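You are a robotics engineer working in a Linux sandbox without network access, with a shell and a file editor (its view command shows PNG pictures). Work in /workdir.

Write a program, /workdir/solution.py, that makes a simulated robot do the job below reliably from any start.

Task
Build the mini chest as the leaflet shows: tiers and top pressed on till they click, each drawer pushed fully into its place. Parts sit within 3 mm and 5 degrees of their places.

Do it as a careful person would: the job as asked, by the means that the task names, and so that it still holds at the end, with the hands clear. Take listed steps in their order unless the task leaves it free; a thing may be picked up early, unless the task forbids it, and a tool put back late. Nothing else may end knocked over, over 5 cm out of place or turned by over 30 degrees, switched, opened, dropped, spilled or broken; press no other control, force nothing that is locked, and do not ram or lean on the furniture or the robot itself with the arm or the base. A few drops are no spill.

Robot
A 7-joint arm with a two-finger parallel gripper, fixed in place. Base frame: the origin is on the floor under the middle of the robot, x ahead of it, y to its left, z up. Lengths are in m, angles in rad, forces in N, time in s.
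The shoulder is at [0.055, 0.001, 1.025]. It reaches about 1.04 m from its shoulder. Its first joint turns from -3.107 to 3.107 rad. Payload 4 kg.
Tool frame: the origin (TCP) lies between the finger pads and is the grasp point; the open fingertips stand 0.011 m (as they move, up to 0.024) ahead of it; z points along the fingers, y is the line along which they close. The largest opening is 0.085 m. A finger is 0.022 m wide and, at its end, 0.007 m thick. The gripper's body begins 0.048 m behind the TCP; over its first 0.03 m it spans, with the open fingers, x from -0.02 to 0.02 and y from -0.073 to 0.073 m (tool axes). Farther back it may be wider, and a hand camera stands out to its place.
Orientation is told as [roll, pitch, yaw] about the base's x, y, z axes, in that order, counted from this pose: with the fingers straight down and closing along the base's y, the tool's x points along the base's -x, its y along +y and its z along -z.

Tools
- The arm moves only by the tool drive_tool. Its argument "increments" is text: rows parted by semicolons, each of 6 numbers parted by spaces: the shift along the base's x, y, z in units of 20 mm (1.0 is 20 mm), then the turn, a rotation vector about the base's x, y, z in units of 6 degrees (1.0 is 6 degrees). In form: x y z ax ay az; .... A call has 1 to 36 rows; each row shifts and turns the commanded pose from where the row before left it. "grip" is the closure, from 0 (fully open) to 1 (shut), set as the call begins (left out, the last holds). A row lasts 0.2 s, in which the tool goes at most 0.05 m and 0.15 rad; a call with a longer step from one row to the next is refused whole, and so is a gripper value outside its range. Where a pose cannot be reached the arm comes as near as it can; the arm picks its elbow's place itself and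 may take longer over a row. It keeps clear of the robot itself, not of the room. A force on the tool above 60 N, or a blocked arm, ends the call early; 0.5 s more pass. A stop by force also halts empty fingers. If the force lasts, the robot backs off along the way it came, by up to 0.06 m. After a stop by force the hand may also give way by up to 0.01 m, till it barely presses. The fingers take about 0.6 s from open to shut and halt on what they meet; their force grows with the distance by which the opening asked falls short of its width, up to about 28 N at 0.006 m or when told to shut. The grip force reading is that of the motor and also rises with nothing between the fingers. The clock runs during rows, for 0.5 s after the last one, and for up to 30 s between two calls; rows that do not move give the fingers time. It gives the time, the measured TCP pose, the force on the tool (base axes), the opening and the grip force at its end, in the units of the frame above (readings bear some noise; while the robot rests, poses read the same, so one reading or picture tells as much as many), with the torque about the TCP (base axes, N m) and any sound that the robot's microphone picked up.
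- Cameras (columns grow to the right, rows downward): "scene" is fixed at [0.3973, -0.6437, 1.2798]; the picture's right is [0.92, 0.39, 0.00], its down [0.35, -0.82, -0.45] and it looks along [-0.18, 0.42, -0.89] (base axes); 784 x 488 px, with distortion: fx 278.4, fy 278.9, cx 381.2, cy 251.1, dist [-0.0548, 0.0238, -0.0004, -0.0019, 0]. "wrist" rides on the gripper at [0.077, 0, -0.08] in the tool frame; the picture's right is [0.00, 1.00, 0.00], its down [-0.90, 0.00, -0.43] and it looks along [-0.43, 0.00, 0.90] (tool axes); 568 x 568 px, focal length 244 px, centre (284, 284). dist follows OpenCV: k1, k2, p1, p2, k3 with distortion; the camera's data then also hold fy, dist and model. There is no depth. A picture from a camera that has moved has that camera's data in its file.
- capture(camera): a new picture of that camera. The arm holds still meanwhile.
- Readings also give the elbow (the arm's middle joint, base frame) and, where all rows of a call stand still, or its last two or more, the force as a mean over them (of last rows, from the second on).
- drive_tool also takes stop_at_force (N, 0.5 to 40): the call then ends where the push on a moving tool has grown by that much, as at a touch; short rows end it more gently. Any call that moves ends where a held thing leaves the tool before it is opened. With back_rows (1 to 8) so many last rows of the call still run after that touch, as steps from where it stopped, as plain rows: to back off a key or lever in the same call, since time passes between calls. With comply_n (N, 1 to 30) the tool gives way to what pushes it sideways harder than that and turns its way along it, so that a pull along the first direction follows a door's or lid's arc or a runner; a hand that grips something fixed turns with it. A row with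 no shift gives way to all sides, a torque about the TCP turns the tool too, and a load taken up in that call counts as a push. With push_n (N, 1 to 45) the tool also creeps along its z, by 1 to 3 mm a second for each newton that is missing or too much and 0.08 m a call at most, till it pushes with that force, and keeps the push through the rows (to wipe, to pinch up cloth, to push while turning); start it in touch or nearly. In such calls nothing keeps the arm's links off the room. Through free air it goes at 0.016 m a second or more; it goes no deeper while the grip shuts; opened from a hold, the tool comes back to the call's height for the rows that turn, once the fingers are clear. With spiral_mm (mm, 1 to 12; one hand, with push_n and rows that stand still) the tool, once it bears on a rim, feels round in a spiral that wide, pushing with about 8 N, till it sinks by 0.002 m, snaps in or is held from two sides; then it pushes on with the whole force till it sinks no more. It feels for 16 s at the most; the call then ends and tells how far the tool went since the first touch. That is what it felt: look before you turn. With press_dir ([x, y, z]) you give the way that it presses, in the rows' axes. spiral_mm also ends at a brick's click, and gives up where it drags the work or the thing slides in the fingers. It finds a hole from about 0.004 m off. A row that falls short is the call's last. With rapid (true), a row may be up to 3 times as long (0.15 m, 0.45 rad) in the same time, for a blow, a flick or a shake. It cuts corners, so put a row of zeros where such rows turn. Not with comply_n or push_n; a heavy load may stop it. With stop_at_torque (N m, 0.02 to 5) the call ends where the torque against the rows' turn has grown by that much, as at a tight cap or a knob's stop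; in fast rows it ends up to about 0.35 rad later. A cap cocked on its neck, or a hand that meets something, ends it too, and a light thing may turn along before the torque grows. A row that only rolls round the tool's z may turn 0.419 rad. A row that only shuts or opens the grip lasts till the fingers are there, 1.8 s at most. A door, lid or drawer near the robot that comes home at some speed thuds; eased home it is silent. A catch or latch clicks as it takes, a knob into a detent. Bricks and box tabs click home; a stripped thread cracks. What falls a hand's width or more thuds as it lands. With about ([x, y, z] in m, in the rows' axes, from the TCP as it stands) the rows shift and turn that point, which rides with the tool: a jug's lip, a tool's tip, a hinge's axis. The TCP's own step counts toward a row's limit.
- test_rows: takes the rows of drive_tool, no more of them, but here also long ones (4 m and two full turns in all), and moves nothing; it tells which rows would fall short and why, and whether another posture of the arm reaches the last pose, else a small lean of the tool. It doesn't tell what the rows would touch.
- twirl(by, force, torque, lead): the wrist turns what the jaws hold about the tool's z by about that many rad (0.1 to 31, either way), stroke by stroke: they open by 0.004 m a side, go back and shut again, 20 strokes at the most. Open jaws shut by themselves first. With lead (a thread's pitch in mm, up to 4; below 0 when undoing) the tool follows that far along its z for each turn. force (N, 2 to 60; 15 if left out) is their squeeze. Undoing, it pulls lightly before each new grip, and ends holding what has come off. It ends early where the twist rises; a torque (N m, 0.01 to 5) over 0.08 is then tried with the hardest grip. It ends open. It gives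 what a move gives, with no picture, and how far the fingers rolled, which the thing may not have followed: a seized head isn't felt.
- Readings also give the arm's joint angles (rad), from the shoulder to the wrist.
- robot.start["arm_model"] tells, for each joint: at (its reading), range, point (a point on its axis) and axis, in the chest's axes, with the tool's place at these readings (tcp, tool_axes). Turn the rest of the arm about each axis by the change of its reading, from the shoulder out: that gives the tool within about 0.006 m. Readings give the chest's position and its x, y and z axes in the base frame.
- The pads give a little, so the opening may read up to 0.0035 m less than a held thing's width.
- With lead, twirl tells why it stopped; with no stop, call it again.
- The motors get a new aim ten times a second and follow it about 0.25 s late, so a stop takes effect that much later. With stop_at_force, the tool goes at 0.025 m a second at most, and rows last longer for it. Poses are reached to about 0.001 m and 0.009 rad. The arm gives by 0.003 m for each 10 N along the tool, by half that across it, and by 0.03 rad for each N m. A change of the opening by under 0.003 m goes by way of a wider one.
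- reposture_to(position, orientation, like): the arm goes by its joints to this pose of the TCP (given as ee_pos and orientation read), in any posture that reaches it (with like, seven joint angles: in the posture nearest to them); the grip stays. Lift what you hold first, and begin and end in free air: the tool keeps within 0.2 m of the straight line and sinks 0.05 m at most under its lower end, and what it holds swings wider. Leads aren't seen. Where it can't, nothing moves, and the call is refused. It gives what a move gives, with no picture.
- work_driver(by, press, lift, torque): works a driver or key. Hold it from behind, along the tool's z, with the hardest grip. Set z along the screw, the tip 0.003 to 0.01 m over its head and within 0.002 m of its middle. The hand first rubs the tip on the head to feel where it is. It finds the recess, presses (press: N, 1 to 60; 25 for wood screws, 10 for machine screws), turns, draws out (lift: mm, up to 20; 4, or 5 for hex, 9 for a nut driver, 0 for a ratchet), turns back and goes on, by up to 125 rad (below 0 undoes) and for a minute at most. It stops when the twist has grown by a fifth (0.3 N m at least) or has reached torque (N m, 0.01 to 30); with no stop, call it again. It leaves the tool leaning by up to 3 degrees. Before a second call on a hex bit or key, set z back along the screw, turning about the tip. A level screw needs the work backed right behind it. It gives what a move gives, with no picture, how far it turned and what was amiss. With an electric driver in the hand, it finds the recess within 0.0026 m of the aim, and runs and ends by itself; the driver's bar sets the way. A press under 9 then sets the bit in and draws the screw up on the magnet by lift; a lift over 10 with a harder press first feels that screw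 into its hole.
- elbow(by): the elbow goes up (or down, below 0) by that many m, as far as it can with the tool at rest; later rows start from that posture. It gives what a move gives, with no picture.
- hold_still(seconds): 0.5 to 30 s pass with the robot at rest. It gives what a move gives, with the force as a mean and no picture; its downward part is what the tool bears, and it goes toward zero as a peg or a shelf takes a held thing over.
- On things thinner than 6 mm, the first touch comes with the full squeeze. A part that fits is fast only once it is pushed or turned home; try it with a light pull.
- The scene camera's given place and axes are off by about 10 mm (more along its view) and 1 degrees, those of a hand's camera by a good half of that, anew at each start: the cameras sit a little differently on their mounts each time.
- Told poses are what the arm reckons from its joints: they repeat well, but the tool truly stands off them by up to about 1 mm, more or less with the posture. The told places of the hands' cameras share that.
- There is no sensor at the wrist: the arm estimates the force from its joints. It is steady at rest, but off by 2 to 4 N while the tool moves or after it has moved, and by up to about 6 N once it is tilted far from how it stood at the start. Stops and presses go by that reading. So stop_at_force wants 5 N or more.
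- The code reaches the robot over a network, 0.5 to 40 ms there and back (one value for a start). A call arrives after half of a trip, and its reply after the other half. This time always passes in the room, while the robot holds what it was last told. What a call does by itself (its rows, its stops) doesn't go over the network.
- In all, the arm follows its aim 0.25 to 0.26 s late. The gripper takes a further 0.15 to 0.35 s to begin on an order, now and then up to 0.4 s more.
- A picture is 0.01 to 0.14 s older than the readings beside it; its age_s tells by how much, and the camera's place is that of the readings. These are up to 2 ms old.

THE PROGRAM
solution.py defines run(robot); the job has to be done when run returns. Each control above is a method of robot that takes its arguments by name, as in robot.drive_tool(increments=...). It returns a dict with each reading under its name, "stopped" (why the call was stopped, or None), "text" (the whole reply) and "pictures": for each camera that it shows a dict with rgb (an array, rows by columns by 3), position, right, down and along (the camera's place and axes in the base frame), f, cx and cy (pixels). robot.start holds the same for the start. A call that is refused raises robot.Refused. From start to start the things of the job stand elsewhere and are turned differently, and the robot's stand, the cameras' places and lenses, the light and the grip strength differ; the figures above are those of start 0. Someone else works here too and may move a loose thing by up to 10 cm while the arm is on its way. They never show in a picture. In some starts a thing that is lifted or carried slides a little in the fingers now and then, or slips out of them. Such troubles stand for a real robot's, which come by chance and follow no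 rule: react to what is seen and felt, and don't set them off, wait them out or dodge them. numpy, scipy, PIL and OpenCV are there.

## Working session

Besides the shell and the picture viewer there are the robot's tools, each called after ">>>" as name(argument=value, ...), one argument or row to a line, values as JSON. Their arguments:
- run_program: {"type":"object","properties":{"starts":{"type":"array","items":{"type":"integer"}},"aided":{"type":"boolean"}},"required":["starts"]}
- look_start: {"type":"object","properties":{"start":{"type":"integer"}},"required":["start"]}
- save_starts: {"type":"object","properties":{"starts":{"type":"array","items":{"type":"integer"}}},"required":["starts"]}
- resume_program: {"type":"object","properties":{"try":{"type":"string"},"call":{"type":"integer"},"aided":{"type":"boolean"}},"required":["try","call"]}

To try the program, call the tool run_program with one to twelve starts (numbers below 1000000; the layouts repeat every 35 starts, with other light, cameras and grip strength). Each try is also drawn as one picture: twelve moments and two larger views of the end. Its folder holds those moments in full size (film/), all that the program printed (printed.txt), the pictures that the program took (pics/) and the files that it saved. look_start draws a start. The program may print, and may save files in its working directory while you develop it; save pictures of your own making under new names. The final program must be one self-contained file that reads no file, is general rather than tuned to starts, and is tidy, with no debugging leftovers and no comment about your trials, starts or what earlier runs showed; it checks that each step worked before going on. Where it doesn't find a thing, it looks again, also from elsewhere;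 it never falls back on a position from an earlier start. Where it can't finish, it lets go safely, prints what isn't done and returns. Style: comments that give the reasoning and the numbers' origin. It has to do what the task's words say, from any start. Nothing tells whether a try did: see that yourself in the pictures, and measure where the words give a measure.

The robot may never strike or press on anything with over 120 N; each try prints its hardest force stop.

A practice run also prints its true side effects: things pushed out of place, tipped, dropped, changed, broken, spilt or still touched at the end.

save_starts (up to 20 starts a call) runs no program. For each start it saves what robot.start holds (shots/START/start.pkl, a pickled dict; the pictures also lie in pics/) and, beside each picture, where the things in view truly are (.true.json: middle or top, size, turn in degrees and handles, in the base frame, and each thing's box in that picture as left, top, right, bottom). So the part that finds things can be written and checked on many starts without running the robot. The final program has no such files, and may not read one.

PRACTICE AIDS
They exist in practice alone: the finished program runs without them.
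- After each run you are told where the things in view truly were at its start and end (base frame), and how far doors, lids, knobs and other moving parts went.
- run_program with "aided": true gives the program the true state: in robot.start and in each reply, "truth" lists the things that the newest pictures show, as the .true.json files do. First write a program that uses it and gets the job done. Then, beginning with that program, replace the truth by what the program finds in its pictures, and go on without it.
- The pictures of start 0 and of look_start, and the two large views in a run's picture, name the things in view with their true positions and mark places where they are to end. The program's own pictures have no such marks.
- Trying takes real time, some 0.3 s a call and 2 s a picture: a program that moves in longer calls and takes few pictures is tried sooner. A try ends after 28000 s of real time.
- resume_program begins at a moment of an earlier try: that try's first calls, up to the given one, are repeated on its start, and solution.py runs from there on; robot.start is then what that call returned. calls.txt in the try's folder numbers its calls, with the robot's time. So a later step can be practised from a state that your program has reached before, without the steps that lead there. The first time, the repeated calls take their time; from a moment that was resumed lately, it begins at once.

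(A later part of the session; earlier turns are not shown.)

```bash
cd /workdir; cat src/c_arm.py src/d_bench.py
```

```text
# ---------------------------------------------------------------------------
# Moving
# ---------------------------------------------------------------------------

# From the robot's arm model: the wrist lies 0.31 m behind the TCP, and the elbow's
# limits keep it between 0.244 and 0.735 m from the shoulder.
SHOULDER = np.array([0.055, 0.001, 1.025])
WRIST_BACK, NEAREST, FARTHEST = 0.31, 0.25, 0.72
MOST_ROWS = 36


def wrist_of(tool):
    return tool[:3, 3] - WRIST_BACK * tool[:3, 2] - SHOULDER


def in_reach(tool):
    return NEAREST <= np.linalg.norm(wrist_of(tool)) <= FARTHEST


def within_reach(tool):
    """The pose, drawn in or out on its level as far as the arm needs."""
    wrist = wrist_of(tool)
    level = np.linalg.norm(wrist[:2])
    least, most = np.sqrt(np.maximum(np.array([NEAREST, FARTHEST]) ** 2 - wrist[2] ** 2, 0.2 ** 2))
    return shift(*wrist[:2] * (np.clip(level, least, most) / level - 1)) @ tool


def heading_of(tool):
    """Where the side opposite the camera points; the same as the yaw for a part."""
    return np.arctan2(-tool[0, 1], tool[1, 1])


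def bearing_of(tool):
    return np.arctan2(*wrist_of(tool)[1::-1])


def twist_of(tool):
    """About the last joint's angle: zero with the camera on the side away from the robot."""
    return wrap(heading_of(tool) - bearing_of(tool) - np.pi)


def rows_along(start, path, step, turn_step):
    rows = []
    for goal in path:
        move = goal[:3, 3] - start[:3, 3]
        spin = Rotation.from_matrix(goal[:3, :3] @ start[:3, :3].T).as_rotvec()
        count = max(1, int(np.ceil(max(np.linalg.norm(move) / step, np.linalg.norm(spin) / turn_step))))
        rows += [" ".join(f"{v:.5f}" for v in np.r_[move / (20 * MM), spin / (6 * DEG)] / count)] * count
        start = goal
    return rows


class Arm:
    def __init__(self, robot):
        self.robot, self.reading = robot, robot.start
        self.aim = self.tool  # where the rows sent so far are reckoned to hold the tool
        self.mount = inverse(self.tool) @ camera_pose(robot.start["pictures"]["wrist"])
        self.balance = None  # the camera's white balance, once a view of the board has given it
        self.snaps = self.pops = 0  # how often a joint was heard to click home, and to let go
        self.jolted = False  # whether the chest may have been knocked since it was last seen

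    @property
    def tool(self):
        return shift(*self.reading["ee_pos"]) @ turn("xyz", self.reading["orientation"]) @ FINGERS_DOWN

    @property
    def gap(self):
        return self.reading["finger_gap"]

    def _listen(self, reply):
        heard = str(reply.get("heard", ""))
        self.snaps += heard.count("snap")
        self.pops += heard.count("pop")
        self.jolted |= "pop" in heard
        return reply

    def view(self):
        picture = self._listen(self.robot.capture(camera="wrist"))["pictures"]["wrist"]
        return View(picture, self.tool @ self.mount, self.tool, self.gap, self.balance)

    def move(self, *path, opening=None, step=40 * MM, rest=1, **options):
        """Goes through the poses, then rests for some rows. Returns why it stopped, or None."""
        path = [*path, *[path[-1]] * rest]
        rows = rows_along(self.aim, path, step, 8 * DEG)
        if opening is not None:
            options["grip"] = float(np.clip(1 - opening / MAX_GAP, 0, 1))
        for first in range(0, len(rows), MOST_ROWS):
            increments = ";".join(rows[first:first + MOST_ROWS])
            self.reading = self._listen(self.robot.drive_tool(increments=increments, **options))
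            if self.reading["stopped"]:
                break
        # A small miss is partly sag, which lasts, and partly the motors' steps of a tenth
        # of a degree, which do not. So the next move makes up for half of it only.
        small = not self.reading["stopped"] and self.miss(path[-1]) < 2.5 * MM
        self.aim = path[-1] @ nudge(0.5 * offset(path[-1], self.tool)) if small else self.tool
        return self.reading["stopped"]

    def miss(self, goal):
        return np.linalg.norm(goal[:3, 3] - self.tool[:3, 3])

    def set_fingers(self, opening):
        # Up to 0.75 s pass before the fingers start, and a whole stroke takes 0.6 s.
        self.move(self.aim, opening=opening, rest=3)

    def press(self, depth):
        """Aims this much lower for a moment; the arm's give makes 1.6 N or more of each millimetre.

        Under a load the hand also strains away from the robot, with a quarter of that load.
        Some 5 N sideways at its top pry the chest's joints open, so the press leans inwards.
        """
        start, bearing = self.aim, bearing_of(self.aim)
        low = shift(-0.15 * depth * np.cos(bearing), -0.15 * depth * np.sin(bearing), -depth) @ start
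        self.move(low, low, low, start, step=2 * MM)

    @property
    def contorted(self):
        """Whether the elbow has swung far aside or the wrist has flipped, as happens close to the robot."""
        _, _, upper_arm, _, forearm, _, _ = self.reading["joint angles"]
        return max(abs(upper_arm), abs(forearm)) > 60 * DEG

    def reposture(self, goal):
        """Goes there by the joints, ending with the elbow up and the wrist in the arm's plane."""
        orientation = Rotation.from_matrix((goal @ FINGERS_DOWN)[:3, :3]).as_euler("xyz")
        like = [float(bearing_of(goal)), 0.3, 0, 1.5, 0, 1.35, float(twist_of(goal))]
        try:
            self.reading = self._listen(self.robot.reposture_to(position=goal[:3, 3].tolist(),
                                                                orientation=orientation.tolist(), like=like))
        except self.robot.Refused:
            return False
        self.aim = self.tool
        return True

    def turns_to(self, goal):
        """The changes of heading that end at this pose's, the easiest for the last joint first.

        That joint ends at 175 degrees either way; a swing of the elbow adds some 35 more.
        """
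        *_, forearm, wrist, last = self.reading["joint angles"]
        now = twist_of(self.tool)
        now += 2 * np.pi * np.round((last + forearm * np.cos(wrist) - now) / (2 * np.pi))
        twists = [t for t in twist_of(goal) + 2 * np.pi * np.arange(-1, 2) if abs(t) < 215 * DEG]
        twists.sort(key=lambda t: abs(t) + 0.1 * abs(t - now))
        return [t - now + bearing_of(goal) - bearing_of(self.tool) for t in twists]

    def can_follow(self, path, then=()):
        stride = int(np.ceil(len(path) / (MOST_ROWS - 2 - len(then))))
        rows = rows_along(self.aim, [*path[::stride], path[-1], *then], np.inf, np.inf)
        return "would fall short" not in self._listen(self.robot.test_rows(increments=";".join(rows)))


def arc(start, goal):
    """Points between two poses that lead around the robot, not over it."""
    ends = [(np.hypot(x, y), np.arctan2(y, x), z) for x, y, z in (start[:3, 3] - SHOULDER, goal[:3, 3] - SHOULDER)]
    return [SHOULDER + (radius * np.cos(bearing), radius * np.sin(bearing), z)
            for radius, bearing, z in np.linspace(*ends, 10)[1:-1]]


def sweep(start, goal, turn_by, via=()):
    """Poses from start to goal, a row apart, with the heading changing by `turn_by`."""
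    line = np.array([start[:3, 3], *via, goal[:3, 3]])
    run = np.r_[0, np.cumsum(np.linalg.norm(np.diff(line[:, :2], axis=0), axis=1) + 1e-9)]
    level = turn("z", -heading_of(start)) @ pose(start[:3, :3])
    tilt = offset(level, turn("z", -heading_of(goal)) @ pose(goal[:3, :3]))
    count = int(np.ceil(max(run[-1] / (35 * MM), (abs(turn_by) + np.linalg.norm(tilt)) / (7.5 * DEG))))
    return [shift(*(np.interp(s * run[-1], run, axis) for axis in line.T))
            @ turn("z", heading_of(start) + s * turn_by) @ level @ nudge(s * tilt)
            for s in np.linspace(0, 1, count + 1)]


# ---------------------------------------------------------------------------
# What is where, and where there is room
# ---------------------------------------------------------------------------

LANES = boxes((-84, 84, -168, -45, 0, 200))[0]  # what the hand needs in front of the chest

ROUGH = spread(5, 5, 5, 5, 5, 6)       # a pose from an outline
TUMBLED = spread(6, 6, 6, 9, 9, 9)     # the same, where any side may be up
CLOSE = spread(3, 3, 3, 3, 3, 3)       # a pose from an earlier fit
FLAT = spread(2, 2, 0.4, 0.2, 0.2, 2)  # a thing that stands on the board


def clearance(points, obstacles):
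    """A lower bound of the distance from the points to some (pose, box); below zero inside."""
    least = np.inf
    for T, box in obstacles:
        local = apply(inverse(T), points)
        least = min(least, np.maximum(box[0] - local, local - box[1]).max(1).min())
    return least


def level_at(T, height):
    return shift(T[0, 3], T[1, 3], height) @ turn("z", heading_of(T))


def stance(shape, up):
    """The shape's pose on the origin with that axis upwards which is nearest to its direction `up`."""
    axis = up * (np.abs(up) == np.abs(up).max())
    turned = pose(Rotation.align_vectors([0, 0, 1], axis)[0].as_matrix())
    tips = apply(turned, shape.tips)
    return shift(*-(tips.min(0) + tips.max(0))[:2] / 2, -tips[:, 2].min()) @ turned


class Bench:
    """The chest as far as it is built, and the parts that are still loose."""

    def __init__(self, plinth):
        self.jig = self.chest = plinth
        self.level = plinth[2, 3]
        # Until the leaflet has been seen, it may stand anywhere behind the board.
        self.leaflet = (plinth @ shift(0, BOARD[1, 1], BOARD[0, 2]) @ SHEET_LEAN, SHEET_BOX * (1.5, 1, 1))
        self.built, self.height = PLINTH, PLINTH_HEIGHT
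        self.drawers = []       # (part, its place in the chest)
        self.demand = SURE_FIT  # the quality from which a loose part counts as seen
        self.loose = [Part("tier", row[0]) for row in LEAFLET] + [Part("top", "white")]
        self.loose += [Part("drawer", colour) for row in LEAFLET for colour in row[1:]]

    @property
    def seat(self):
        """Where the next tier or the top belongs."""
        return self.chest @ shift(z=self.height)

    def drawer_at(self, home):
        return next((part for part, place in self.drawers if place is home), None)

    def placed(self, but=None):
        return [part for part in self.loose if part.sure and part is not but]

    def ground(self):
        return [(self.jig, BOARD), (self.jig, TABLE)]

    def tall(self):
        return [self.leaflet, (self.chest, self.built.bounds)]

    def fixtures(self):
        """The leaflet, the jig, and the chest with its pegs and knobs."""
        top = self.built.bounds[1, 2] / MM
        chest = boxes((-68, 68, -45, 45, 0, min(top, self.height / MM)), *pegs(top - 6))
        knob = boxes((-7, 7, 0, 11, -7, 7))[0] + KNOB
        return [self.leaflet, (self.jig, JIG.bounds), *[(self.chest, box) for box in chest],
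                *[(self.chest @ home, knob) for _, home in self.drawers]]

    def things(self, but=None):
        return self.fixtures() + [(part.pose, part.shape.bounds) for part in self.placed(but)]

    def hiders(self, but=None):
        return [(self.built.bounds[None], self.chest),
                *[(part.shape.bounds[None], part.pose) for part in self.placed(but)]]

    # -- keeping track of the loose parts --

    def update(self, view, wanted=None):
        """Measures anew the known parts that show well, then looks for those that are unknown or gone."""
        for part in self.placed():
            ray = part.pose[:3, 3] - view.camera[:3, 3]
            steep = -ray[2] > 0.6 * np.linalg.norm(ray)
            if part is wanted or steep and Edges(view, part.shape, part.pose, self.hiders(part), 3).visible > 0.45:
                self._confirm(view, part)
        for part in self.loose:
            if not part.sure:
                self._search(view, part)

    def _measure(self, view, part, guess, scatter):
        others = self.hiders(part)
        found = fit(view, part.shape, guess, scatter, others)
        # One view is weak along its ray, so a part counts as flat on the board unless it shows otherwise.
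        ray = found.pose[:3, 3] - view.camera[:3, 3]
        dropped = shift(*ray * (self.level - found.pose[2, 3]) / ray[2]) @ found.pose
        flat = fit(view, part.shape, level_at(dropped, self.level), FLAT, others, rounds=1)
        found = flat if flat.quality > found.quality - 0.03 else found
        if part.kind != "top":
            found = right_way_round(view, part, found, others)
        # A fit that has caught on the wrong wall hangs partly over something else.
        return found._replace(quality=found.quality * min(1, filling(view, part.shape, found.pose, others) / 0.85) ** 2)

    def _note(self, view, part, found):
        sharpness = found.visible / np.linalg.norm(found.pose[:3, 3] - view.camera[:3, 3])
        if not part.sure or sharpness > 0.8 * part.sharpness:
            part.pose, part.sharpness, part.seen_in = found.pose, sharpness, view
        part.sure = True

    def _confirm(self, view, part):
        found = self._measure(view, part, part.pose, CLOSE)
        if found.quality < self.demand + 0.08:
            found = max(found, self._measure(view, part, part.pose, 1.6 * ROUGH), key=lambda found: found.quality)
        if found.quality > self.demand:
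            self._note(view, part, found)
        else:
            part.sure = False

    def _search(self, view, part):
        on_pegs = [self.seat] if part.fallen and part.kind != "drawer" else []
        self._adopt(view, part, footprints(view, part.shape, part.colour, self.level, 6) + on_pegs)
        if part.fallen and not part.sure:
            # It may lie any way up, and on anything.
            known = [apply(other.pose, corners(other.shape.bounds)) for other in self.placed()
                     if other.colour == part.colour]
            for guesses in silhouettes(view, part.shape, part.colour, known, 40):
                fits = [fit(view, part.shape, guess, TUMBLED, self.hiders(part))
                        for guess in guesses if self._possible(part, guess, 30 * MM)]
                self._adopt(view, part, [found.pose for found in sorted(fits, key=lambda found: -found.quality)[:3]])

    def _adopt(self, view, part, guesses):
        fits = [self._measure(view, part, guess, ROUGH) for guess in guesses if self._possible(part, guess)]
        fits = [found for found in fits
                if found.quality > self.demand + 0.08 * (found.visible < 0.8) and found.visible > 0.45
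                and self._possible(part, found.pose)]
        if fits:
            self._note(view, part, max(fits, key=lambda found: found.quality))
            # Half of the white top looks much like a white drawer.
            for other in self.placed(part):
                other.sure = self._possible(other, other.pose)

    def _possible(self, part, T, slack=10 * MM):
        """Whether this part can be there: resting on something, and not inside what is at least as large."""
        core = apply(T, np.array([[0, 0, 8 * MM]]))
        x, y, _ = apply(inverse(self.jig), core)[0]
        larger = [(other.pose, other.shape.bounds) for other in self.placed(part)
                  if other.kind != "drawer" or part.kind == "drawer"]
        if not (abs(x) < 0.6 and -0.26 < y < 0.3 and clearance(core, larger + self.tall()) > 0):
            return False
        beneath = [(other.pose, other.shape.bounds) for other in self.loose
                   if other is not part and other.pose is not None]
        sunk = apply(raised(T, -slack), part.shape.skin)
        return sunk[:, 2].min() > self.level + BOARD[0, 2] - 2 * slack \
            and clearance(sunk, self.ground() + self.fixtures() + beneath) < 0

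    # -- ways for the hand --

    def route(self, start, goal, turn_by, body, loaded):
        """Up, across and down. `body` is the hand with its load, as points in tool axes.

        A load goes low and around the chest, so that it has no long fall if it slips.
        """
        tops = [apply(part.pose, corners(part.shape.bounds))[:, 2].max() for part in self.placed()]
        floor = max([self.level + 30 * MM, *tops]) + 15 * MM
        vias = [()]
        if loaded:
            for end in (start, goal):
                x, _, z = apply(inverse(self.jig), end[:3, 3])
                vias.append([apply(self.jig, np.array([x, -0.135, z]))])
        ways = []
        for via in vias:
            poses = sweep(start, goal, turn_by, via)
            if loaded:
                poses = [raised(T, min(start[2, 3], goal[2, 3]) - T[2, 3]) for T in poses]
            heights = np.array([self.lifted_clear(T, body, floor)[2, 3] for T in poses])
            # The arm cuts corners, so it rises a row early and sinks a row late.
            heights = np.max([np.r_[heights[0], heights[:-1]], heights, np.r_[heights[1:], heights[-1]]], 0)
            way = [within_reach(raised(T, height - T[2, 3])) for T, height in zip(poses, heights)]
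            ways.append((heights.max() + heights.mean() + 0.002 * len(way), way))
        way = min(ways, key=lambda entry: entry[0])[1]
        return [way[0], *way, way[-1], goal]

    def lifted_clear(self, tool, body, floor=0.0):
        tool = raised(tool, max(0, floor - apply(tool, body)[:, 2].min()))
        while tool[2, 3] < self.level + 0.4 and clearance(apply(within_reach(tool), body), self.tall()) < 11 * MM:
            tool = raised(tool, 10 * MM)
        return tool

    def spots(self, part, shunned=()):
        """Free places on the board for this part, near and roomy ones first."""
        outline = skin(part.shape.bounds[None] * (1, 1, 0) + (0, 0, 5 * MM), 12 * MM)
        things = [*self.things(part), *shunned]
        spots = []
        for x, y, yaw in itertools.product(np.arange(-0.33, 0.34, 0.03), np.arange(-0.17, 0.06, 0.022),
                                           np.arange(0, 360, 30) * DEG):
            local = shift(x, y) @ turn("z", yaw)
            edge = apply(local, outline)[:, :2]
            if (edge > BOARD[0, :2]).all() and (edge < BOARD[1, :2]).all():
                spot = self.jig @ local
                # The table ends just before the board, so that edge is shunned like a thing.
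                room = min(clearance(apply(spot, outline), things), edge[:, 1].min() - BOARD[0, 1])
                if room > 5 * MM:
                    way = np.linalg.norm((spot - part.pose)[:2, 3])
                    spots.append((way + 0.03 * abs(wrap(heading_of(spot) - heading_of(part.pose)))
                                  - 8 * min(room, 25 * MM), spot))
        return [spot for _, spot in sorted(spots, key=lambda entry: entry[0])]


# ---------------------------------------------------------------------------
# Grips
# ---------------------------------------------------------------------------

class Grip:
    """The tool's pose in a part's frame. With a `final` grip the part can be built in."""

    def __init__(self, tip, heading, lean, width, final):
        self.width, self.opening = width * MM, (width + 13) * MM
        self.pose = shift(*np.array(tip) * MM) @ pointing(heading * DEG, lean * DEG) @ shift(z=-tip_ahead(self.width))
        self.pinch = shift(z=tip_ahead(self.width) - 6 * MM)  # the middle of what the pads bear on
        self.lean, self.final = lean * DEG, final
        self.failures = 0

    @property
    def skin(self):
        return hand_skin(self.opening)


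def grips_for(kind):
    """Fingers astride a wall or around a drawer, leaning along it, and as deep as they go.

    A strong lean serves to reach far out, and to turn a fallen part upright.
    """
    walls = [(np.eye(4), box) for box in shape_of(kind, "white").solid]
    height, floor = {"tier": (40, 3), "top": (18, 4), "drawer": (30, 3)}[kind]
    if kind == "drawer":
        holds = [(0, y, 90, 54, False) for y in (-25, 0, 25)] + [(x, 0, 90, 3, False) for x in (-25.5, 25.5)]
        holds += [(x, y, 0, width, False) for x in (-10, 0, 10) for y, width in ((41, 3), (-46.5, 14))]
    else:
        # Only from the divider does a press bear on all four pegs.
        holds = [(0, 2, 90, 5, True)] + [(x, 0, 90, 10, False) for x in (-63, 63)]
        holds += [(x, y, 0, 4, False) for x in (-30, 30) for y in ((43,) if kind == "tier" else (43, -43))]
    grips = []
    for (x, y, heading, width, final), lean, side in itertools.product(holds, range(-60, 61, 5), (0, 180)):
        # The fingertip's lower corner stays clear of the floor, and 9 mm or more below the rim.
        corner = 11 * abs(np.sin(lean * DEG))
        for z in np.arange(max(floor + 3.5 + corner, height - 26), height - 9 + corner):
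            grip = Grip((x, y, z), heading + side, lean, width, final and abs(lean) <= 35)
            if clearance(apply(grip.pose, grip.skin), walls) > 3.4 * MM:
                # A drawer's front wall is held together with the knob, which a pad has to cover.
                across, _, ahead = apply(inverse(grip.pose), KNOB)
                if width != 14 or abs(across) < 10 * MM and ahead < tip_ahead(grip.width) - 2 * MM:
                    grips.append(grip)
                break
    if kind == "drawer":
        # Held by its front, a drawer goes 50 mm into its bay. The lower the bay, the more the hand
        # has to lean to clear the chest; the nearer the chest, the less the arm lets it.
        grips += [Grip((0, y, 8 + 0.14 * lean), 90, lean, 54, True)
                  for y in (-25, -30) for lean in np.arange(10, 31, 2.5)]
        # From below and the front, to stand a drawer on its back end that lies upside down.
        grips += [Grip((0, -10, 17), 90 * side, lean * side, 54, False) for side in (-1, 1) for lean in (130, 140, 150)]
    return grips
```

```bash
cd /workdir; sed -n 1,340p src/e_job.py
```

```text
# ---------------------------------------------------------------------------
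# The job
# ---------------------------------------------------------------------------

HOVER = 55 * MM      # above a grip: the fingertips clear the parts, and the camera sees them well
STAGING = 15 * MM    # between a drawer and the chest's face while it is lined up
INSERTION = 50 * MM  # more than half a drawer, so that it stays when let go
TOUCH = 9            # N; the force reading drifts by up to 4 N while the arm moves
PUSH_LEAN = 30 * DEG  # keeps the hand's body off the chest while the fingertips are at its face
JOINTS = len(LEAFLET) + 1
# How far a view may correct the chest's pose: a clear one, and one in which a held part hides most of it.
CHEST_SEEN, CHEST_HIDDEN = spread(1.5, 1.2, 1.2, 0.15, 0.15, 0.4), spread(0.5, 0.5, 0.4, 0.1, 0.1, 0.2)


def backed_off(tool, distance):
    return within_reach(tool @ shift(z=-distance))


def looking_at(point, heading, lean, distance, aside=0.0):
    """The tool pose that has the point in the middle of what the fingers leave of the picture."""
    return within_reach(shift(*point) @ pointing(heading, lean) @ shift(-77 * MM, aside, 80 * MM - distance))


def drawn_out(home, gap):
    """A drawer's pose in line with its bay, its back `gap` before the face, midway between floor and rail."""
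    return shift(home[0, 3], -HALF_DEPTH - gap - DRAWER_HALF, home[2, 3] + 1 * MM)


class Builder:
    def __init__(self, robot):
        self.robot, self.arm = robot, Arm(robot)
        self.bench = None
        self.chance = np.random.default_rng(0)  # lets a second attempt differ from the first
        self.grips = {kind: grips_for(kind) for kind in ("tier", "top", "drawer")}
        self.held = self.grip = self.in_hand = None  # the part, the grip, the part's pose in tool axes
        self.snaps_before = 0  # the clicks heard up to the last finished joint

    # -- moving about --

    @property
    def body(self):
        """The hand with its load, as points in tool axes."""
        if self.held:
            return np.r_[self.grip.skin, apply(self.in_hand, self.held.shape.skin)]
        return hand_skin(MAX_GAP)

    def way_to(self, goal, then=()):
        """A route to the goal from which the poses `then` are in reach too, or None."""
        for turn_by in self.arm.turns_to(goal):
            if self.bench:
                way = self.bench.route(self.arm.tool, goal, turn_by, self.body, bool(self.held))
            else:
                way = [within_reach(T) for T in sweep(self.arm.tool, goal, turn_by, arc(self.arm.tool, goal))]
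            if self.arm.can_follow(way, then):
                return way
        return None

    def travel(self, goal, then=(), opening=None):
        way = self.way_to(goal, then)
        if way is None:
            raise Trouble("the arm finds no way there")
        self.go(*way, opening=opening, rest=2)

    def go(self, *path, **options):
        """A move on which nothing should be met."""
        stopped = self.move(*path, **options)
        if stopped or self.arm.miss(path[-1]) > 8 * MM:
            self.arm.jolted = True
            raise Trouble(f"a move fell short ({stopped})")

    def move(self, *path, **options):
        stopped = self.arm.move(*path, **options)
        self.check_hold()
        return stopped

    def check_hold(self):
        # The pads give by up to 3.5 mm; shut on nothing, the fingers read zero.
        if self.held and self.arm.gap < max(self.grip.width - 6 * MM, 0.8 * MM):
            part, self.held = self.held, None
            part.pose, part.fallen = level_at(self.arm.tool @ self.in_hand, self.bench.level), True
            raise Trouble(f"the {part} slipped out of the fingers")

    def straighten(self):
        """Rows cannot undo a contorted posture. The joints can, high up and in front of the board.

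        With the fingers leaning outwards the wrist is nearly straight, so it flips with little swing.
        """
        free = shift(*SHOULDER[:2], self.bench.level + 0.35) @ turn("z", bearing_of(self.bench.jig)) @ shift(0.43)
        tool = self.arm.tool
        self.arm.move(within_reach(raised(tool, free[2, 3] - tool[2, 3])), rest=0)
        for lean in np.array([30, 40, 35, 50]) * DEG:
            outwards = free @ turn("y", -lean)
            self.arm.move(outwards @ pointing(np.pi + twist_of(tool)))
            if self.arm.miss(free) < 0.05 and self.arm.reposture(outwards @ pointing(np.pi)):
                return

    def look(self, wanted=None):
        view = self.arm.view()
        self.bench.update(view, wanted)
        return view

    # -- finding things --

    def board_places(self):
        """Where to look for the plinth: the board as the scene camera sees it, then all around."""
        picture = self.robot.start["pictures"]["scene"]
        grid = level_grid(SHOULDER, 1.0, 0.01)
        blue = View(picture, camera_pose(picture)).plan("board", grid, TABLE_HEIGHT)
        blue *= np.abs(np.linalg.norm(grid - SHOULDER[:2], axis=2) - 0.6) < 0.3
        blue = cv2.GaussianBlur(blue.astype(np.float32), (0, 0), 14)
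        x, y = grid[np.unravel_index(blue.argmax(), blue.shape)] - SHOULDER[:2]
        for bearing in np.arctan2(y, x) + np.array([0, 25, -25, 55, -55, 85, -85]) * DEG:
            yield bearing, np.r_[SHOULDER[:2] + 0.57 * np.array([np.cos(bearing), np.sin(bearing)]), TABLE_HEIGHT]

    def find_plinth(self):
        for bearing, point in self.board_places():
            try:
                self.travel(looking_at(point, bearing + np.pi, 0, 0.4), opening=MAX_GAP)
            except Trouble:
                continue
            view = self.arm.view()
            found = plinth_in(view, [guess for height in TABLE_HEIGHT + np.array([0, -0.03, 0.03])
                                     for guess in footprints(view, PLINTH, "white", height, 5)])
            if found.quality > GOOD_FIT and found.visible > 0.8:
                return view, level_at(found.pose, found.pose[2, 3])
        raise Trouble("the plinth is nowhere to be seen")

    def calibrate(self):
        """The camera is up to a centimetre off its told place; five views of the plinth tell where it is.

        They differ in heading, lean, distance and place in the picture, as otherwise an
        error of the mount could pass for one of the plinth.
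        """
        self.bench = self.arm.balance = None
        first, plinth = self.find_plinth()
        self.bench, self.arm.balance = Bench(plinth), first.balance
        if self.arm.contorted:
            self.straighten()
        views = [first]
        for heading, lean, distance, aside in ((-70, 0, 0.19, 0.11), (0, -25, 0.22, 0),
                                               (70, 0, 0.19, -0.11), (150, 25, 0.2, 0)):
            heading = bearing_of(plinth) + np.pi + (heading + self.chance.uniform(-10, 10)) * DEG
            self.travel(looking_at(plinth[:3, 3], heading, lean * DEG, distance, aside))
            views.append(self.arm.view())
        fits = [plinth_in(view, [plinth, *footprints(view, PLINTH, "white", plinth[2, 3], 3)]) for view in views]
        if min(found.quality for found in fits) < GOOD_FIT - 0.1:
            raise Trouble("the plinth does not show well enough to calibrate the camera")
        poses = [found.pose for found in fits]
        mount, plinth, miss = calibrate(views, poses, self.arm.mount, plinth)
        if miss > 0.5:
            raise Trouble("the views of the plinth do not agree")
        self.arm.mount, self.bench = mount, Bench(plinth)
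        sheet = leaflet_in(views, plinth)
        if sheet is not None:
            self.bench.leaflet = (sheet, SHEET_BOX)
        for view in views:
            self.bench.update(view)

    def look_down(self, x, y, height, heading=0.0):
        """A look at a point of the board, if the arm gets there."""
        jig = self.bench.jig
        goal = looking_at(apply(jig, np.array([x, y, 0])), heading_of(jig) - np.pi / 2 + heading, 0, height)
        way = self.way_to(goal)
        if way:
            self.go(*way, opening=MAX_GAP, rest=2)
            self.look()

    def survey(self):
        """Looks until all loose parts are known: where each was last, along the board, then from aside."""
        for part in self.bench.loose:
            if not part.sure and part.pose is not None:
                self.look_down(*apply(inverse(self.bench.jig), part.pose[:3, 3])[:2], 0.3)
        looks = [(x, -0.04, 0.33, np.pi / 2) for x in (0.32, 0.1, -0.14, -0.36)]
        looks += [(x, y, 0.27) for y, side in ((0.07, 1), (-0.15, -1)) for x in side * np.linspace(-0.4, 0.4, 4)]
        while not all(part.sure for part in self.bench.loose):
            if not looks:
                # In poor light even a true fit may fall short; or the part has been knocked over.
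                for part in self.bench.loose:
                    part.fallen |= not part.sure
                self.bench.demand = max(self.bench.demand - 0.05, GOOD_FIT + 0.05)
                return
            self.look_down(*looks.pop(0))

    # -- taking and putting down --

    def ranked(self, part, T, grips):
        """Those of the grips that reach the part at pose T and leave room, as (cost, grip), best first."""
        things, ranks = self.bench.things(part), []
        for grip in grips:
            tool = T @ grip.pose
            if in_reach(tool) and tool[2, 2] < -np.cos(65 * DEG):
                hand = apply(tool, grip.skin)
                room = clearance(hand, things)
                if room > 3 * MM and clearance(hand, self.bench.ground()) > MM:
                    stretch = max(0, np.linalg.norm(wrist_of(tool)) - 0.675)
                    strain = max(0, abs(twist_of(tool)) - 150 * DEG)
                    lean = max(abs(grip.lean), np.arccos(min(-tool[2, 2], 1)))
                    ranks.append((lean + 10 * stretch + strain + 50 * max(0, 10 * MM - room)
                                  + 0.3 * (not grip.final) + 0.5 * grip.failures, grip))
        return sorted(ranks, key=lambda entry: entry[0])

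    def choices(self, parts, grips):
        ranks = [(cost, part, grip) for part in parts if part.sure
                 for cost, grip in self.ranked(part, part.pose, grips)]
        return [(part, grip) for _, part, grip in sorted(ranks, key=lambda entry: entry[0])]

    def approach(self, part, grip):
        tool = part.pose @ grip.pose
        return self.way_to(within_reach(raised(tool, HOVER)), [tool])

    def take(self, part, grip, way):
        """Follows the way to above the part, measures it from there and grips it."""
        self.go(*way, opening=MAX_GAP, rest=2)
        expected, part.sharpness = part.pose, 0.0
        if self.look(part) is not part.seen_in or not part.sure:
            part.sure = False
            raise Trouble(f"the {part} is not where it was")
        if part.kind == "top" and expected[:3, 0] @ part.pose[:3, 0] < 0:
            part.pose = part.pose @ HALF_TURN
        moved = offset(expected, part.pose)
        if np.linalg.norm(moved[:3]) > 15 * MM or np.linalg.norm(moved[3:]) > 12 * DEG \
                or not self.ranked(part, part.pose, [grip]):
            raise Trouble(f"the {part} lies otherwise than it seemed")
        tool = part.pose @ grip.pose
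        ready = backed_off(tool, 45 * MM)
        self.go(ready, opening=grip.opening, rest=3)
        self.move(tool, stop_at_force=TOUCH)
        if self.arm.miss(tool) > 4 * MM:
            grip.failures += 1
            self.arm.move(ready)
            raise Trouble(f"the fingers met something on the way to the {part}")
        self.arm.set_fingers(0)
        if not max(grip.width - 5 * MM, 0.8 * MM) < self.arm.gap < grip.width + 3 * MM:
            grip.failures += 1
            self.arm.set_fingers(grip.opening)
            self.arm.move(ready)
            raise Trouble(f"the fingers did not close on the {part}")
        self.held, self.grip, self.in_hand = part, grip, inverse(self.arm.tool) @ part.pose
        part.sure = False
        if part.kind == "drawer" and clearance(apply(part.pose, part.shape.skin), self.bench.tall()[1:]) < -2 * MM:
            # Lifted while it sticks in a bay, a drawer would tip the chest.
            self.move(shift(*-(self.depth_in_bay() + 5 * MM) * part.pose[:3, 1]) @ tool, stop_at_force=TOUCH)

    def carrying(self, T):
        """The tool pose that has the held part at T."""
        return T @ inverse(self.in_hand)

    def find_held(self, view):
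        """The part in the fingers, where it may have slid down and swung about their closing line."""
        shape, expected, pinch = self.held.shape, view.tool @ self.in_hand, view.tool @ self.grip.pinch
        found = fit(view, shape, expected, CLOSE)
        if found.quality < SURE_FIT:
            across = np.abs(self.grip.pose[:3, 1])
            play = np.r_[(9 - 7.5 * across) * MM, (1.5 + 8.5 * across) * DEG]
            swings = [pinch @ turn("y", swing) @ inverse(pinch) for swing in np.arange(-100, 101, 20) * DEG]
            fits = [fit(view, shape, raised(swing @ expected, -8 * MM), play) for swing in swings]
            found = max(found, *fits, key=lambda found: support(view, shape, found.pose))
        # The grip that builds a drawer in also has its knob right under the camera.
        return right_way_round(view, self.held, found) if self.held.kind == "drawer" and self.grip.final else found

    def measure_held(self, must_show=True):
        """A small slide in the fingers is allowed for; a large one makes another grip of it. Returns the view."""
        view = self.arm.view()
        found = self.find_held(view)
        if found.quality > GOOD_FIT:
            self.in_hand = inverse(view.tool) @ found.pose
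        elif must_show:
            raise Trouble(f"the {self.held} does not show in the fingers")
        slide = offset(self.grip.pose, inverse(self.in_hand))
        if np.linalg.norm(slide[:3]) > 9 * MM or np.linalg.norm(slide[3:]) > 6 * DEG:
            self.grip = copy.copy(self.grip)
            self.grip.pose = inverse(self.in_hand)
            raise Trouble(f"the {self.held} does not sit in the fingers as it was taken")
        return view

    def let_go(self):
        part, self.held = self.held, None
        self.arm.set_fingers(self.grip.opening)
        return part

    def put_down(self, spots):
        """Sets the held part down on the spot with the shortest way; if there is none, right below."""
        ways = [(self.way_to(within_reach(raised(self.carrying(spot), 45 * MM)), [self.carrying(spot)]), spot)
                for spot in spots]
        ways = [(way, spot) for way, spot in ways if way]
        if ways:
            way, spot = min(ways, key=lambda entry: len(entry[0]))
            self.go(*way, rest=2)
            self.measure_held(must_show=False)
        else:
            spot = self.arm.tool @ self.in_hand
            spot = raised(spot, self.bench.level - apply(spot, self.held.shape.tips)[:, 2].min())
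        tool = self.carrying(spot)
        self.move(raised(tool, 20 * MM), raised(tool, -0.5 * MM), stop_at_force=6)
        part = self.let_go()
        part.pose, part.sure, part.sharpness = spot, True, 0.0
        self.go(backed_off(self.arm.tool, 45 * MM))

    def spots_for(self, part, spots, *grip_sets, most_twist=np.pi):
        """A few of the spots, well apart, at which a grip of each set reaches the part."""
        def reached(spot, grips):
            return any(abs(twist_of(spot @ grip.pose)) <= most_twist and self.ranked(part, spot, [grip])
                       for grip in grips)

        chosen = []
        for spot in spots:
            apart = all(np.linalg.norm(offset(other, spot) * (1, 1, 0, 0, 0, 0.08)) > 0.1 for other in chosen)
            if apart and all(reached(spot, grips) for grips in grip_sets):
                chosen.append(spot)
                if len(chosen) == 4:
                    break
        return chosen

    def relocate(self, parts, finals):
        """Moves one of the parts to a place where one of the grips `finals` can take it.

        One that lies upside down only gets as far as onto its end.
        """
        grips = self.grips[parts[0].kind]
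        shunned = [(self.bench.jig, LANES)] * (parts[0].kind == "drawer")
        free = {part: self.bench.spots(part, shunned) for part in parts if part.sure}
        for part, grip in self.choices(parts, grips)[:25]:
            if abs(grip.lean) < 90 * DEG:
                spots = self.spots_for(part, free[part], [grip], finals, most_twist=165 * DEG)
            else:
                on_end = stance(part.shape, np.array([0, -1, 0]))
                spots = self.spots_for(part, [spot @ on_end for spot in free[part]], [grip], grips)
            way = spots and self.approach(part, grip)
            if way:
                self.take(part, grip, way)
                self.put_down(spots)
                return
        for part in parts:
            part.sure = False
        raise Trouble(f"no grip reaches the {parts[0]}")

    def final_grips(self, kind, places):
        """The grips that can hold such a part at all the poses `places` at the chest."""
        fixtures = self.bench.ground() + self.bench.fixtures()
        rooms = {grip: min(clearance(apply(T @ grip.pose, grip.skin), fixtures) for T in places)
```

```bash
cd /workdir; sed -n 340,661p src/e_job.py
```

```text
        rooms = {grip: min(clearance(apply(T @ grip.pose, grip.skin), fixtures) for T in places)
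                 for grip in self.grips[kind] if grip.final and all(in_reach(T @ grip.pose) for T in places)}
        least = 4 * MM if max(rooms.values(), default=0) > 4 * MM else 1.5 * MM
        return [grip for grip, room in rooms.items() if room > least]

    def fetch(self, parts, places):
        """Takes one of these like parts with a grip that also serves at the poses `places`."""
        finals = self.final_grips(parts[0].kind, places)
        for _ in range(3):
            if not any(part.sure for part in parts):
                raise Trouble(f"no {parts[0]} is to be seen")
            for part, grip in self.choices(parts, finals):
                if grip not in finals:
                    continue
                if not self.way_to(places[0] @ grip.pose, [T @ grip.pose for T in places[1:]]):
                    finals.remove(grip)
                    continue
                way = self.approach(part, grip)
                if way:
                    return self.take(part, grip, way)
            if not finals:
                break
            self.relocate(parts, finals)
        raise Trouble(f"the {parts[0]} cannot be taken so that it can be built in")

    # -- tiers and top --

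    def before_chest(self, view):
        """What hides some of the chest in this view."""
        others = [(part.shape.solid, self.bench.chest @ home) for part, home in self.bench.drawers]
        others += [(JIG.solid, self.bench.jig), *self.bench.hiders()[1:]]
        if self.held:
            others.append((self.held.shape.solid, view.tool @ self.in_hand))
        return others

    def track_chest(self, view, scatter):
        """The plinth has play in its jig, and the arm's own error differs with its posture."""
        found = fit(view, self.bench.built, self.bench.chest, scatter, self.before_chest(view))
        # The hand shades the chest, and this near its known pose a weak fit is a true one too.
        if found.quality > GOOD_FIT - 0.1:
            self.bench.chest = found.pose
        return found.quality

    def look_past_held(self, tool):
        """From this pose the held part hides the chest, so the hand draws back to show its top."""
        heading = heading_of(tool)
        back = np.array([np.cos(heading), np.sin(heading), 0])
        # From 110 mm off the chest's middle, the camera sees about half of that top.
        distance = max(0, 110 * MM + (tool @ self.arm.mount - self.bench.chest)[:3, 3] @ back)
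        way = self.way_to(within_reach(self.bench.lifted_clear(shift(*distance * back) @ tool, self.body)))
        if way:
            self.go(*way, rest=2)
            self.track_chest(self.measure_held(), CHEST_SEEN)

    def click_on(self):
        """Lines the held part up with the pegs, lowers it onto them and presses till it clicks."""
        def tool(height, aside=np.eye(4)):
            return self.carrying(self.bench.seat @ aside @ shift(z=height))

        snaps = self.arm.snaps
        # The holes leave the pegs less than a millimetre, so later tries feel around by that much.
        for x, y in ((0, 0), (0, 0), (1, 0), (-1, 0), (0, 1), (0, -1)):
            aside = shift(x * MM, y * MM)
            self.look_past_held(tool(PEG_HEIGHT + 25 * MM))
            self.travel(tool(PEG_HEIGHT + 12 * MM), [tool(0)])
            self.track_chest(self.measure_held(), CHEST_HIDDEN)
            # On the pegs the part comes to rest 1 mm high, and some 5 N take it the rest of the way.
            for height in (PEG_HEIGHT + 6 * MM, PEG_HEIGHT + 2 * MM, 1 * MM):
                self.move(tool(height, aside), step=4 * MM)
            if self.arm.miss(tool(1 * MM, aside)) < 2.5 * MM:
                for depth in (6 * MM, 10 * MM):
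                    if self.arm.snaps == snaps:
                        self.arm.press(depth)
            if self.arm.snaps > snaps:
                return
            self.move(raised(self.arm.tool, 20 * MM))
        raise Trouble(f"the {self.held} does not click on")

    def stack(self, kind, colour):
        def fell_home():
            """A part that slips right above the pegs may click on by itself, and must not be lifted then."""
            return self.arm.snaps > self.snaps_before and np.linalg.norm((part.pose - bench.seat)[:3, 3]) < 5 * MM

        bench = self.bench
        part = next(part for part in bench.loose if (part.kind, part.colour) == (kind, colour))
        if not (part.sure and fell_home()):
            self.fetch([part], [raised(bench.seat, PEG_HEIGHT + gap) for gap in (12 * MM, 0)])
            if not fell_home():
                self.click_on()
            self.let_go()
            self.arm.move(backed_off(self.arm.tool, 45 * MM))
        self.snaps_before = self.arm.snaps
        bench.loose.remove(part)
        bench.built = bench.built.joined(part.shape, np.array([0, 0, bench.height]))
        bench.height += TIER_HEIGHT

    # -- drawers --

    def look_at_chest(self):
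        """From the front and above, the hand leaning as it does with a drawer."""
        chest = self.bench.chest
        self.travel(within_reach(chest @ shift(0, -0.1, 0.2) @ pointing(np.pi / 2, 22 * DEG)), opening=MAX_GAP)
        view = self.look()
        # Where the chest is not, its edges find a quality under 0.2.
        self.arm.jolted = self.track_chest(view, CHEST_SEEN) < 0.25
        if self.arm.jolted:
            raise Trouble("the chest no longer stands in its jig")
        return view

    def clear_lane(self, home, colour):
        """Moves aside what lies in the way to this bay, and returns the drawers to choose from.

        A drawer that belongs in the bay may stay, and is then the only choice.
        """
        lane = LANES * (0.6, 1, 1) + home[:3, 3] * (1, 0, 1) - (0, 0, 8 * MM)
        for _ in range(len(self.bench.loose) + 1):
            inside = [part for part in self.bench.placed()
                      if clearance(apply(part.pose, part.shape.skin), [(self.bench.chest, lane)]) < 0]
            wrong = [part for part in inside if part.colour != colour]
            if not wrong and len(inside) < 2:
                return inside or [part for part in self.bench.loose if part.colour == colour]
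            finals = [grip for grip in self.grips["drawer"] if grip.final and grip.lean > 20 * DEG]
            self.relocate(wrong or inside, finals)
        raise Trouble("the way to the bay stays blocked")

    def depth_in_bay(self):
        """How far the back of the held drawer is behind the chest's face."""
        drawer = inverse(self.bench.chest) @ self.arm.tool @ self.in_hand
        return apply(drawer, np.array([0, DRAWER_HALF, 15 * MM]))[1] + HALF_DEPTH

    def chest_tilt(self, view):
        """How far the chest is tipped back over its hind edge."""
        def match(tilt):
            T = self.bench.chest @ shift(y=HALF_DEPTH) @ turn("x", -tilt) @ shift(y=-HALF_DEPTH)
            return Edges(view, self.bench.built, T, self.before_chest(view), 3).nearest(1.5)[1].mean()

        return max(np.arange(0, 6, 0.25) * DEG, key=match)

    def withdraw(self, distance):
        self.arm.move(shift(*-distance * self.bench.chest[:3, 1]) @ self.arm.tool, step=10 * MM)

    def enter(self, home):
        """Lines the held drawer up with its bay and puts it half in."""
        def tool(gap, aside=np.eye(4)):
            return self.carrying(self.bench.chest @ aside @ drawn_out(home, gap))

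        self.travel(raised(tool(STAGING), 20 * MM), [tool(STAGING), tool(-INSERTION)])
        self.go(tool(STAGING), stop_at_force=TOUCH)
        # Rounded edges guide a drawer in from about 1.5 mm off, so later tries feel around by that much.
        for x, z in ((0, 0), (0, 0), (1.5, 0), (-1.5, 0), (0, 1.5), (0, -1.5)):
            aside = shift(x * MM, 0, z * MM)
            self.track_chest(self.measure_held(), CHEST_HIDDEN)
            if not self.arm.can_follow([tool(STAGING)], [tool(-INSERTION)]):
                raise Trouble(f"the arm cannot line the {self.held} up with its bay")
            for gap in (9, 6, 3):
                self.move(tool(gap * MM, aside), step=10 * MM)
            # A drawer that misses may tip the chest before it is felt, so a picture has to tell.
            stopped = self.move(tool(-6 * MM, aside), stop_at_force=6, step=2 * MM)
            if not stopped and self.chest_tilt(self.arm.view()) * (home[2, 3] + 15 * MM) < 2.5 * MM:
                self.move(tool(-INSERTION, aside), stop_at_force=TOUCH, step=5 * MM)
                if self.arm.miss(tool(-INSERTION, aside)) < 6 * MM:
                    return
            self.withdraw(self.depth_in_bay() + STAGING)
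        raise Trouble(f"the {self.held} does not go into its bay")

    def insert(self, home, colour):
        bench = self.bench
        parts = self.clear_lane(home, colour)
        self.fetch(parts, [bench.chest @ drawn_out(home, gap) for gap in (STAGING, -INSERTION)])
        part = self.held
        try:
            self.enter(home)
        except Trouble:
            # Whatever comes next starts upwards, so the hand first has to come out of the bay.
            there = offset(bench.chest @ home, self.arm.tool @ self.in_hand)
            depth = self.depth_in_bay()
            if np.abs(there[[0, 2]]).max() > 10 * MM or depth < 0:
                raise
            self.withdraw(depth + STAGING)
            if self.held:
                raise
        bench.loose.remove(part)
        bench.drawers.append((part, home))
        if self.held:
            self.let_go()
            self.push_home(home, self.grip.lean, home[1, 3] - drawn_out(home, -INSERTION)[1, 3], 1.5 * MM)

    def fingertip_at(self, point, lean=PUSH_LEAN):
        """The tool pose that has the leading edge of the shut fingers at this point of the chest."""
        return self.bench.chest @ shift(*point) @ pointing(np.pi / 2, lean) @ shift(11 * MM, 0, -tip_ahead(0))

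    def push_home(self, home, lean, out, beyond):
        """Pushes the knob with shut fingers, from `out` before its place to `beyond` it."""
        def tool(y):
            return self.fingertip_at(home[:3, 3] + KNOB + (0, y, 0), lean)

        self.go(tool(-out - 8 * MM), step=15 * MM)
        self.arm.set_fingers(0)
        if not self.move(tool(-4 * MM), stop_at_force=TOUCH, step=5 * MM):
            self.move(tool(beyond), stop_at_force=6, step=1.5 * MM)
        self.withdraw(20 * MM)

    def standing_out(self, view, part, home):
        """How far a drawer stands out of its place; infinite if its edges do not show."""
        chest = self.bench.chest
        others = [(self.bench.built.solid, chest)]
        fits = [fit(view, part.shape, chest @ home @ shift(y=-out), spread(0.7, 4, 0.7, 0.5, 0.5, 0.5), others)
                for out in np.array([0, 10, 20, 30, 40]) * MM]
        found = max(fits, key=lambda found: found.quality)
        return -offset(chest @ home, found.pose)[1] if found.quality > GOOD_FIT else np.inf

    def close(self, home, view):
        """Checks in the view that the drawer is home, and pushes again if not. Returns the last view."""
        bench = self.bench
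        part = bench.drawer_at(home)
        # The picture tells a drawer's depth to about 1.5 mm; the job allows 3.
        for allowed, beyond in ((2 * MM, 2.5 * MM), (2 * MM, 3.5 * MM), (3 * MM, None)):
            if filling(view, part.shape, bench.chest @ home, [(bench.built.solid, bench.chest)]) < 0.5:
                bench.drawers = [entry for entry in bench.drawers if entry[0] is not part]
                bench.loose.append(part)
                raise Trouble(f"the {part} is not in its bay")
            out = self.standing_out(view, part, home)
            if out < allowed:
                return view
            if beyond:
                out = min(out, 2 * DRAWER_HALF)
                self.travel(self.fingertip_at(home[:3, 3] + KNOB - (0, out + 12 * MM, 0)), opening=0)
                self.push_home(home, PUSH_LEAN, out, beyond)
                view = self.look_at_chest()
        raise Trouble(f"the {part} does not go fully home")

    def fill(self, home, colour):
        if not self.bench.drawer_at(home):
            self.insert(home, colour)
        self.close(home, self.look_at_chest())

    def finish(self):
        """Presses again where a joint may have let go, then checks all drawers once more.

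        A joint clicks only when its own part is pressed: the top on its divider, a tier
        through the knob of a drawer.
        """
        bench = self.bench
        for _, home, colour in BAYS:
            if not bench.drawer_at(home):
                self.fill(home, colour)
        # Where the fingers' leading edge is when their slanted end touches.
        points = [np.array([0, 15 * MM, bench.built.bounds[1, 2] + 11 * MM])]
        points += [home[:3, 3] + KNOB + (0, 7 * MM, 10 * MM) for _, home, _ in BAYS[::-2]]
        for point in points:
            if self.arm.snaps - self.arm.pops < JOINTS:
                before = self.fingertip_at(np.array([point[0], -80 * MM, point[2] + 5 * MM]))
                self.travel(before, opening=0)
                self.go(self.fingertip_at(point + (0, 0, 5 * MM)), self.fingertip_at(point), step=10 * MM)
                self.arm.press(5 * MM)
                self.go(self.fingertip_at(point + (0, 0, 5 * MM)), before, step=10 * MM)
        view = self.look_at_chest()
        for _, home, _ in BAYS:
            view = self.close(home, view)
        if self.arm.snaps - self.arm.pops < JOINTS:
            raise Trouble("a joint was heard to let go and does not click again")

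    # -- the whole --

    def set_aside(self):
        """Sets the held part down upright; if it has swung too far for that, on the face that hangs lowest."""
        with contextlib.suppress(Trouble):
            self.measure_held()
        part = self.held
        part.pose = self.arm.tool @ self.in_hand
        upright, tipped = self.bench.spots(part), stance(part.shape, part.pose[2, :3])
        self.put_down(self.spots_for(part, upright, [self.grip])
                      or self.spots_for(part, [spot @ tipped for spot in upright], [self.grip], self.grips[part.kind]))

    def recover(self, thorough):
        """Puts down what the hand holds, finds what is lost, and if `thorough` sees all parts anew."""
        if self.held:
            self.set_aside()
        if self.arm.contorted:
            self.straighten()
        if thorough:
            for part in self.bench.loose:
                part.sure = False
        self.survey()
        if self.arm.jolted:
            self.look_at_chest()

    def persist(self, name, step, *arguments):
        for attempt in range(12):
            try:
                if self.bench and step != self.calibrate:
                    self.recover(thorough=attempt % 4 == 3)
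                step(*arguments)
                return True
            except (Trouble, self.robot.Refused) as trouble:
                print(f"{name}: {trouble}")
        return False

    def stand_clear(self):
        """Sets down what the hand still holds, and lifts the hand away."""
        with contextlib.suppress(Trouble, self.robot.Refused):
            if self.held:
                self.set_aside()
        with contextlib.suppress(Trouble, self.robot.Refused):
            if self.held:
                self.put_down([])
        self.arm.move(within_reach(raised(self.arm.tool, 80 * MM)), stop_at_force=TOUCH)

    def build(self):
        steps = [("finding the plinth", self.calibrate)]
        steps += [(f"{row[0]} tier", self.stack, "tier", row[0]) for row in LEAFLET]
        steps += [("top", self.stack, "top", "white"), ("look at the chest", self.look_at_chest)]
        steps += [(name, self.fill, home, colour) for name, home, colour in BAYS]
        steps.append(("last check", self.finish))
        while steps and self.persist(*steps[0]):
            steps.pop(0)
        self.stand_clear()
        print("Not done: " + ", ".join(name for name, *_ in steps) if steps else "The chest is built.")


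def run(robot):
    Builder(robot).build()
```

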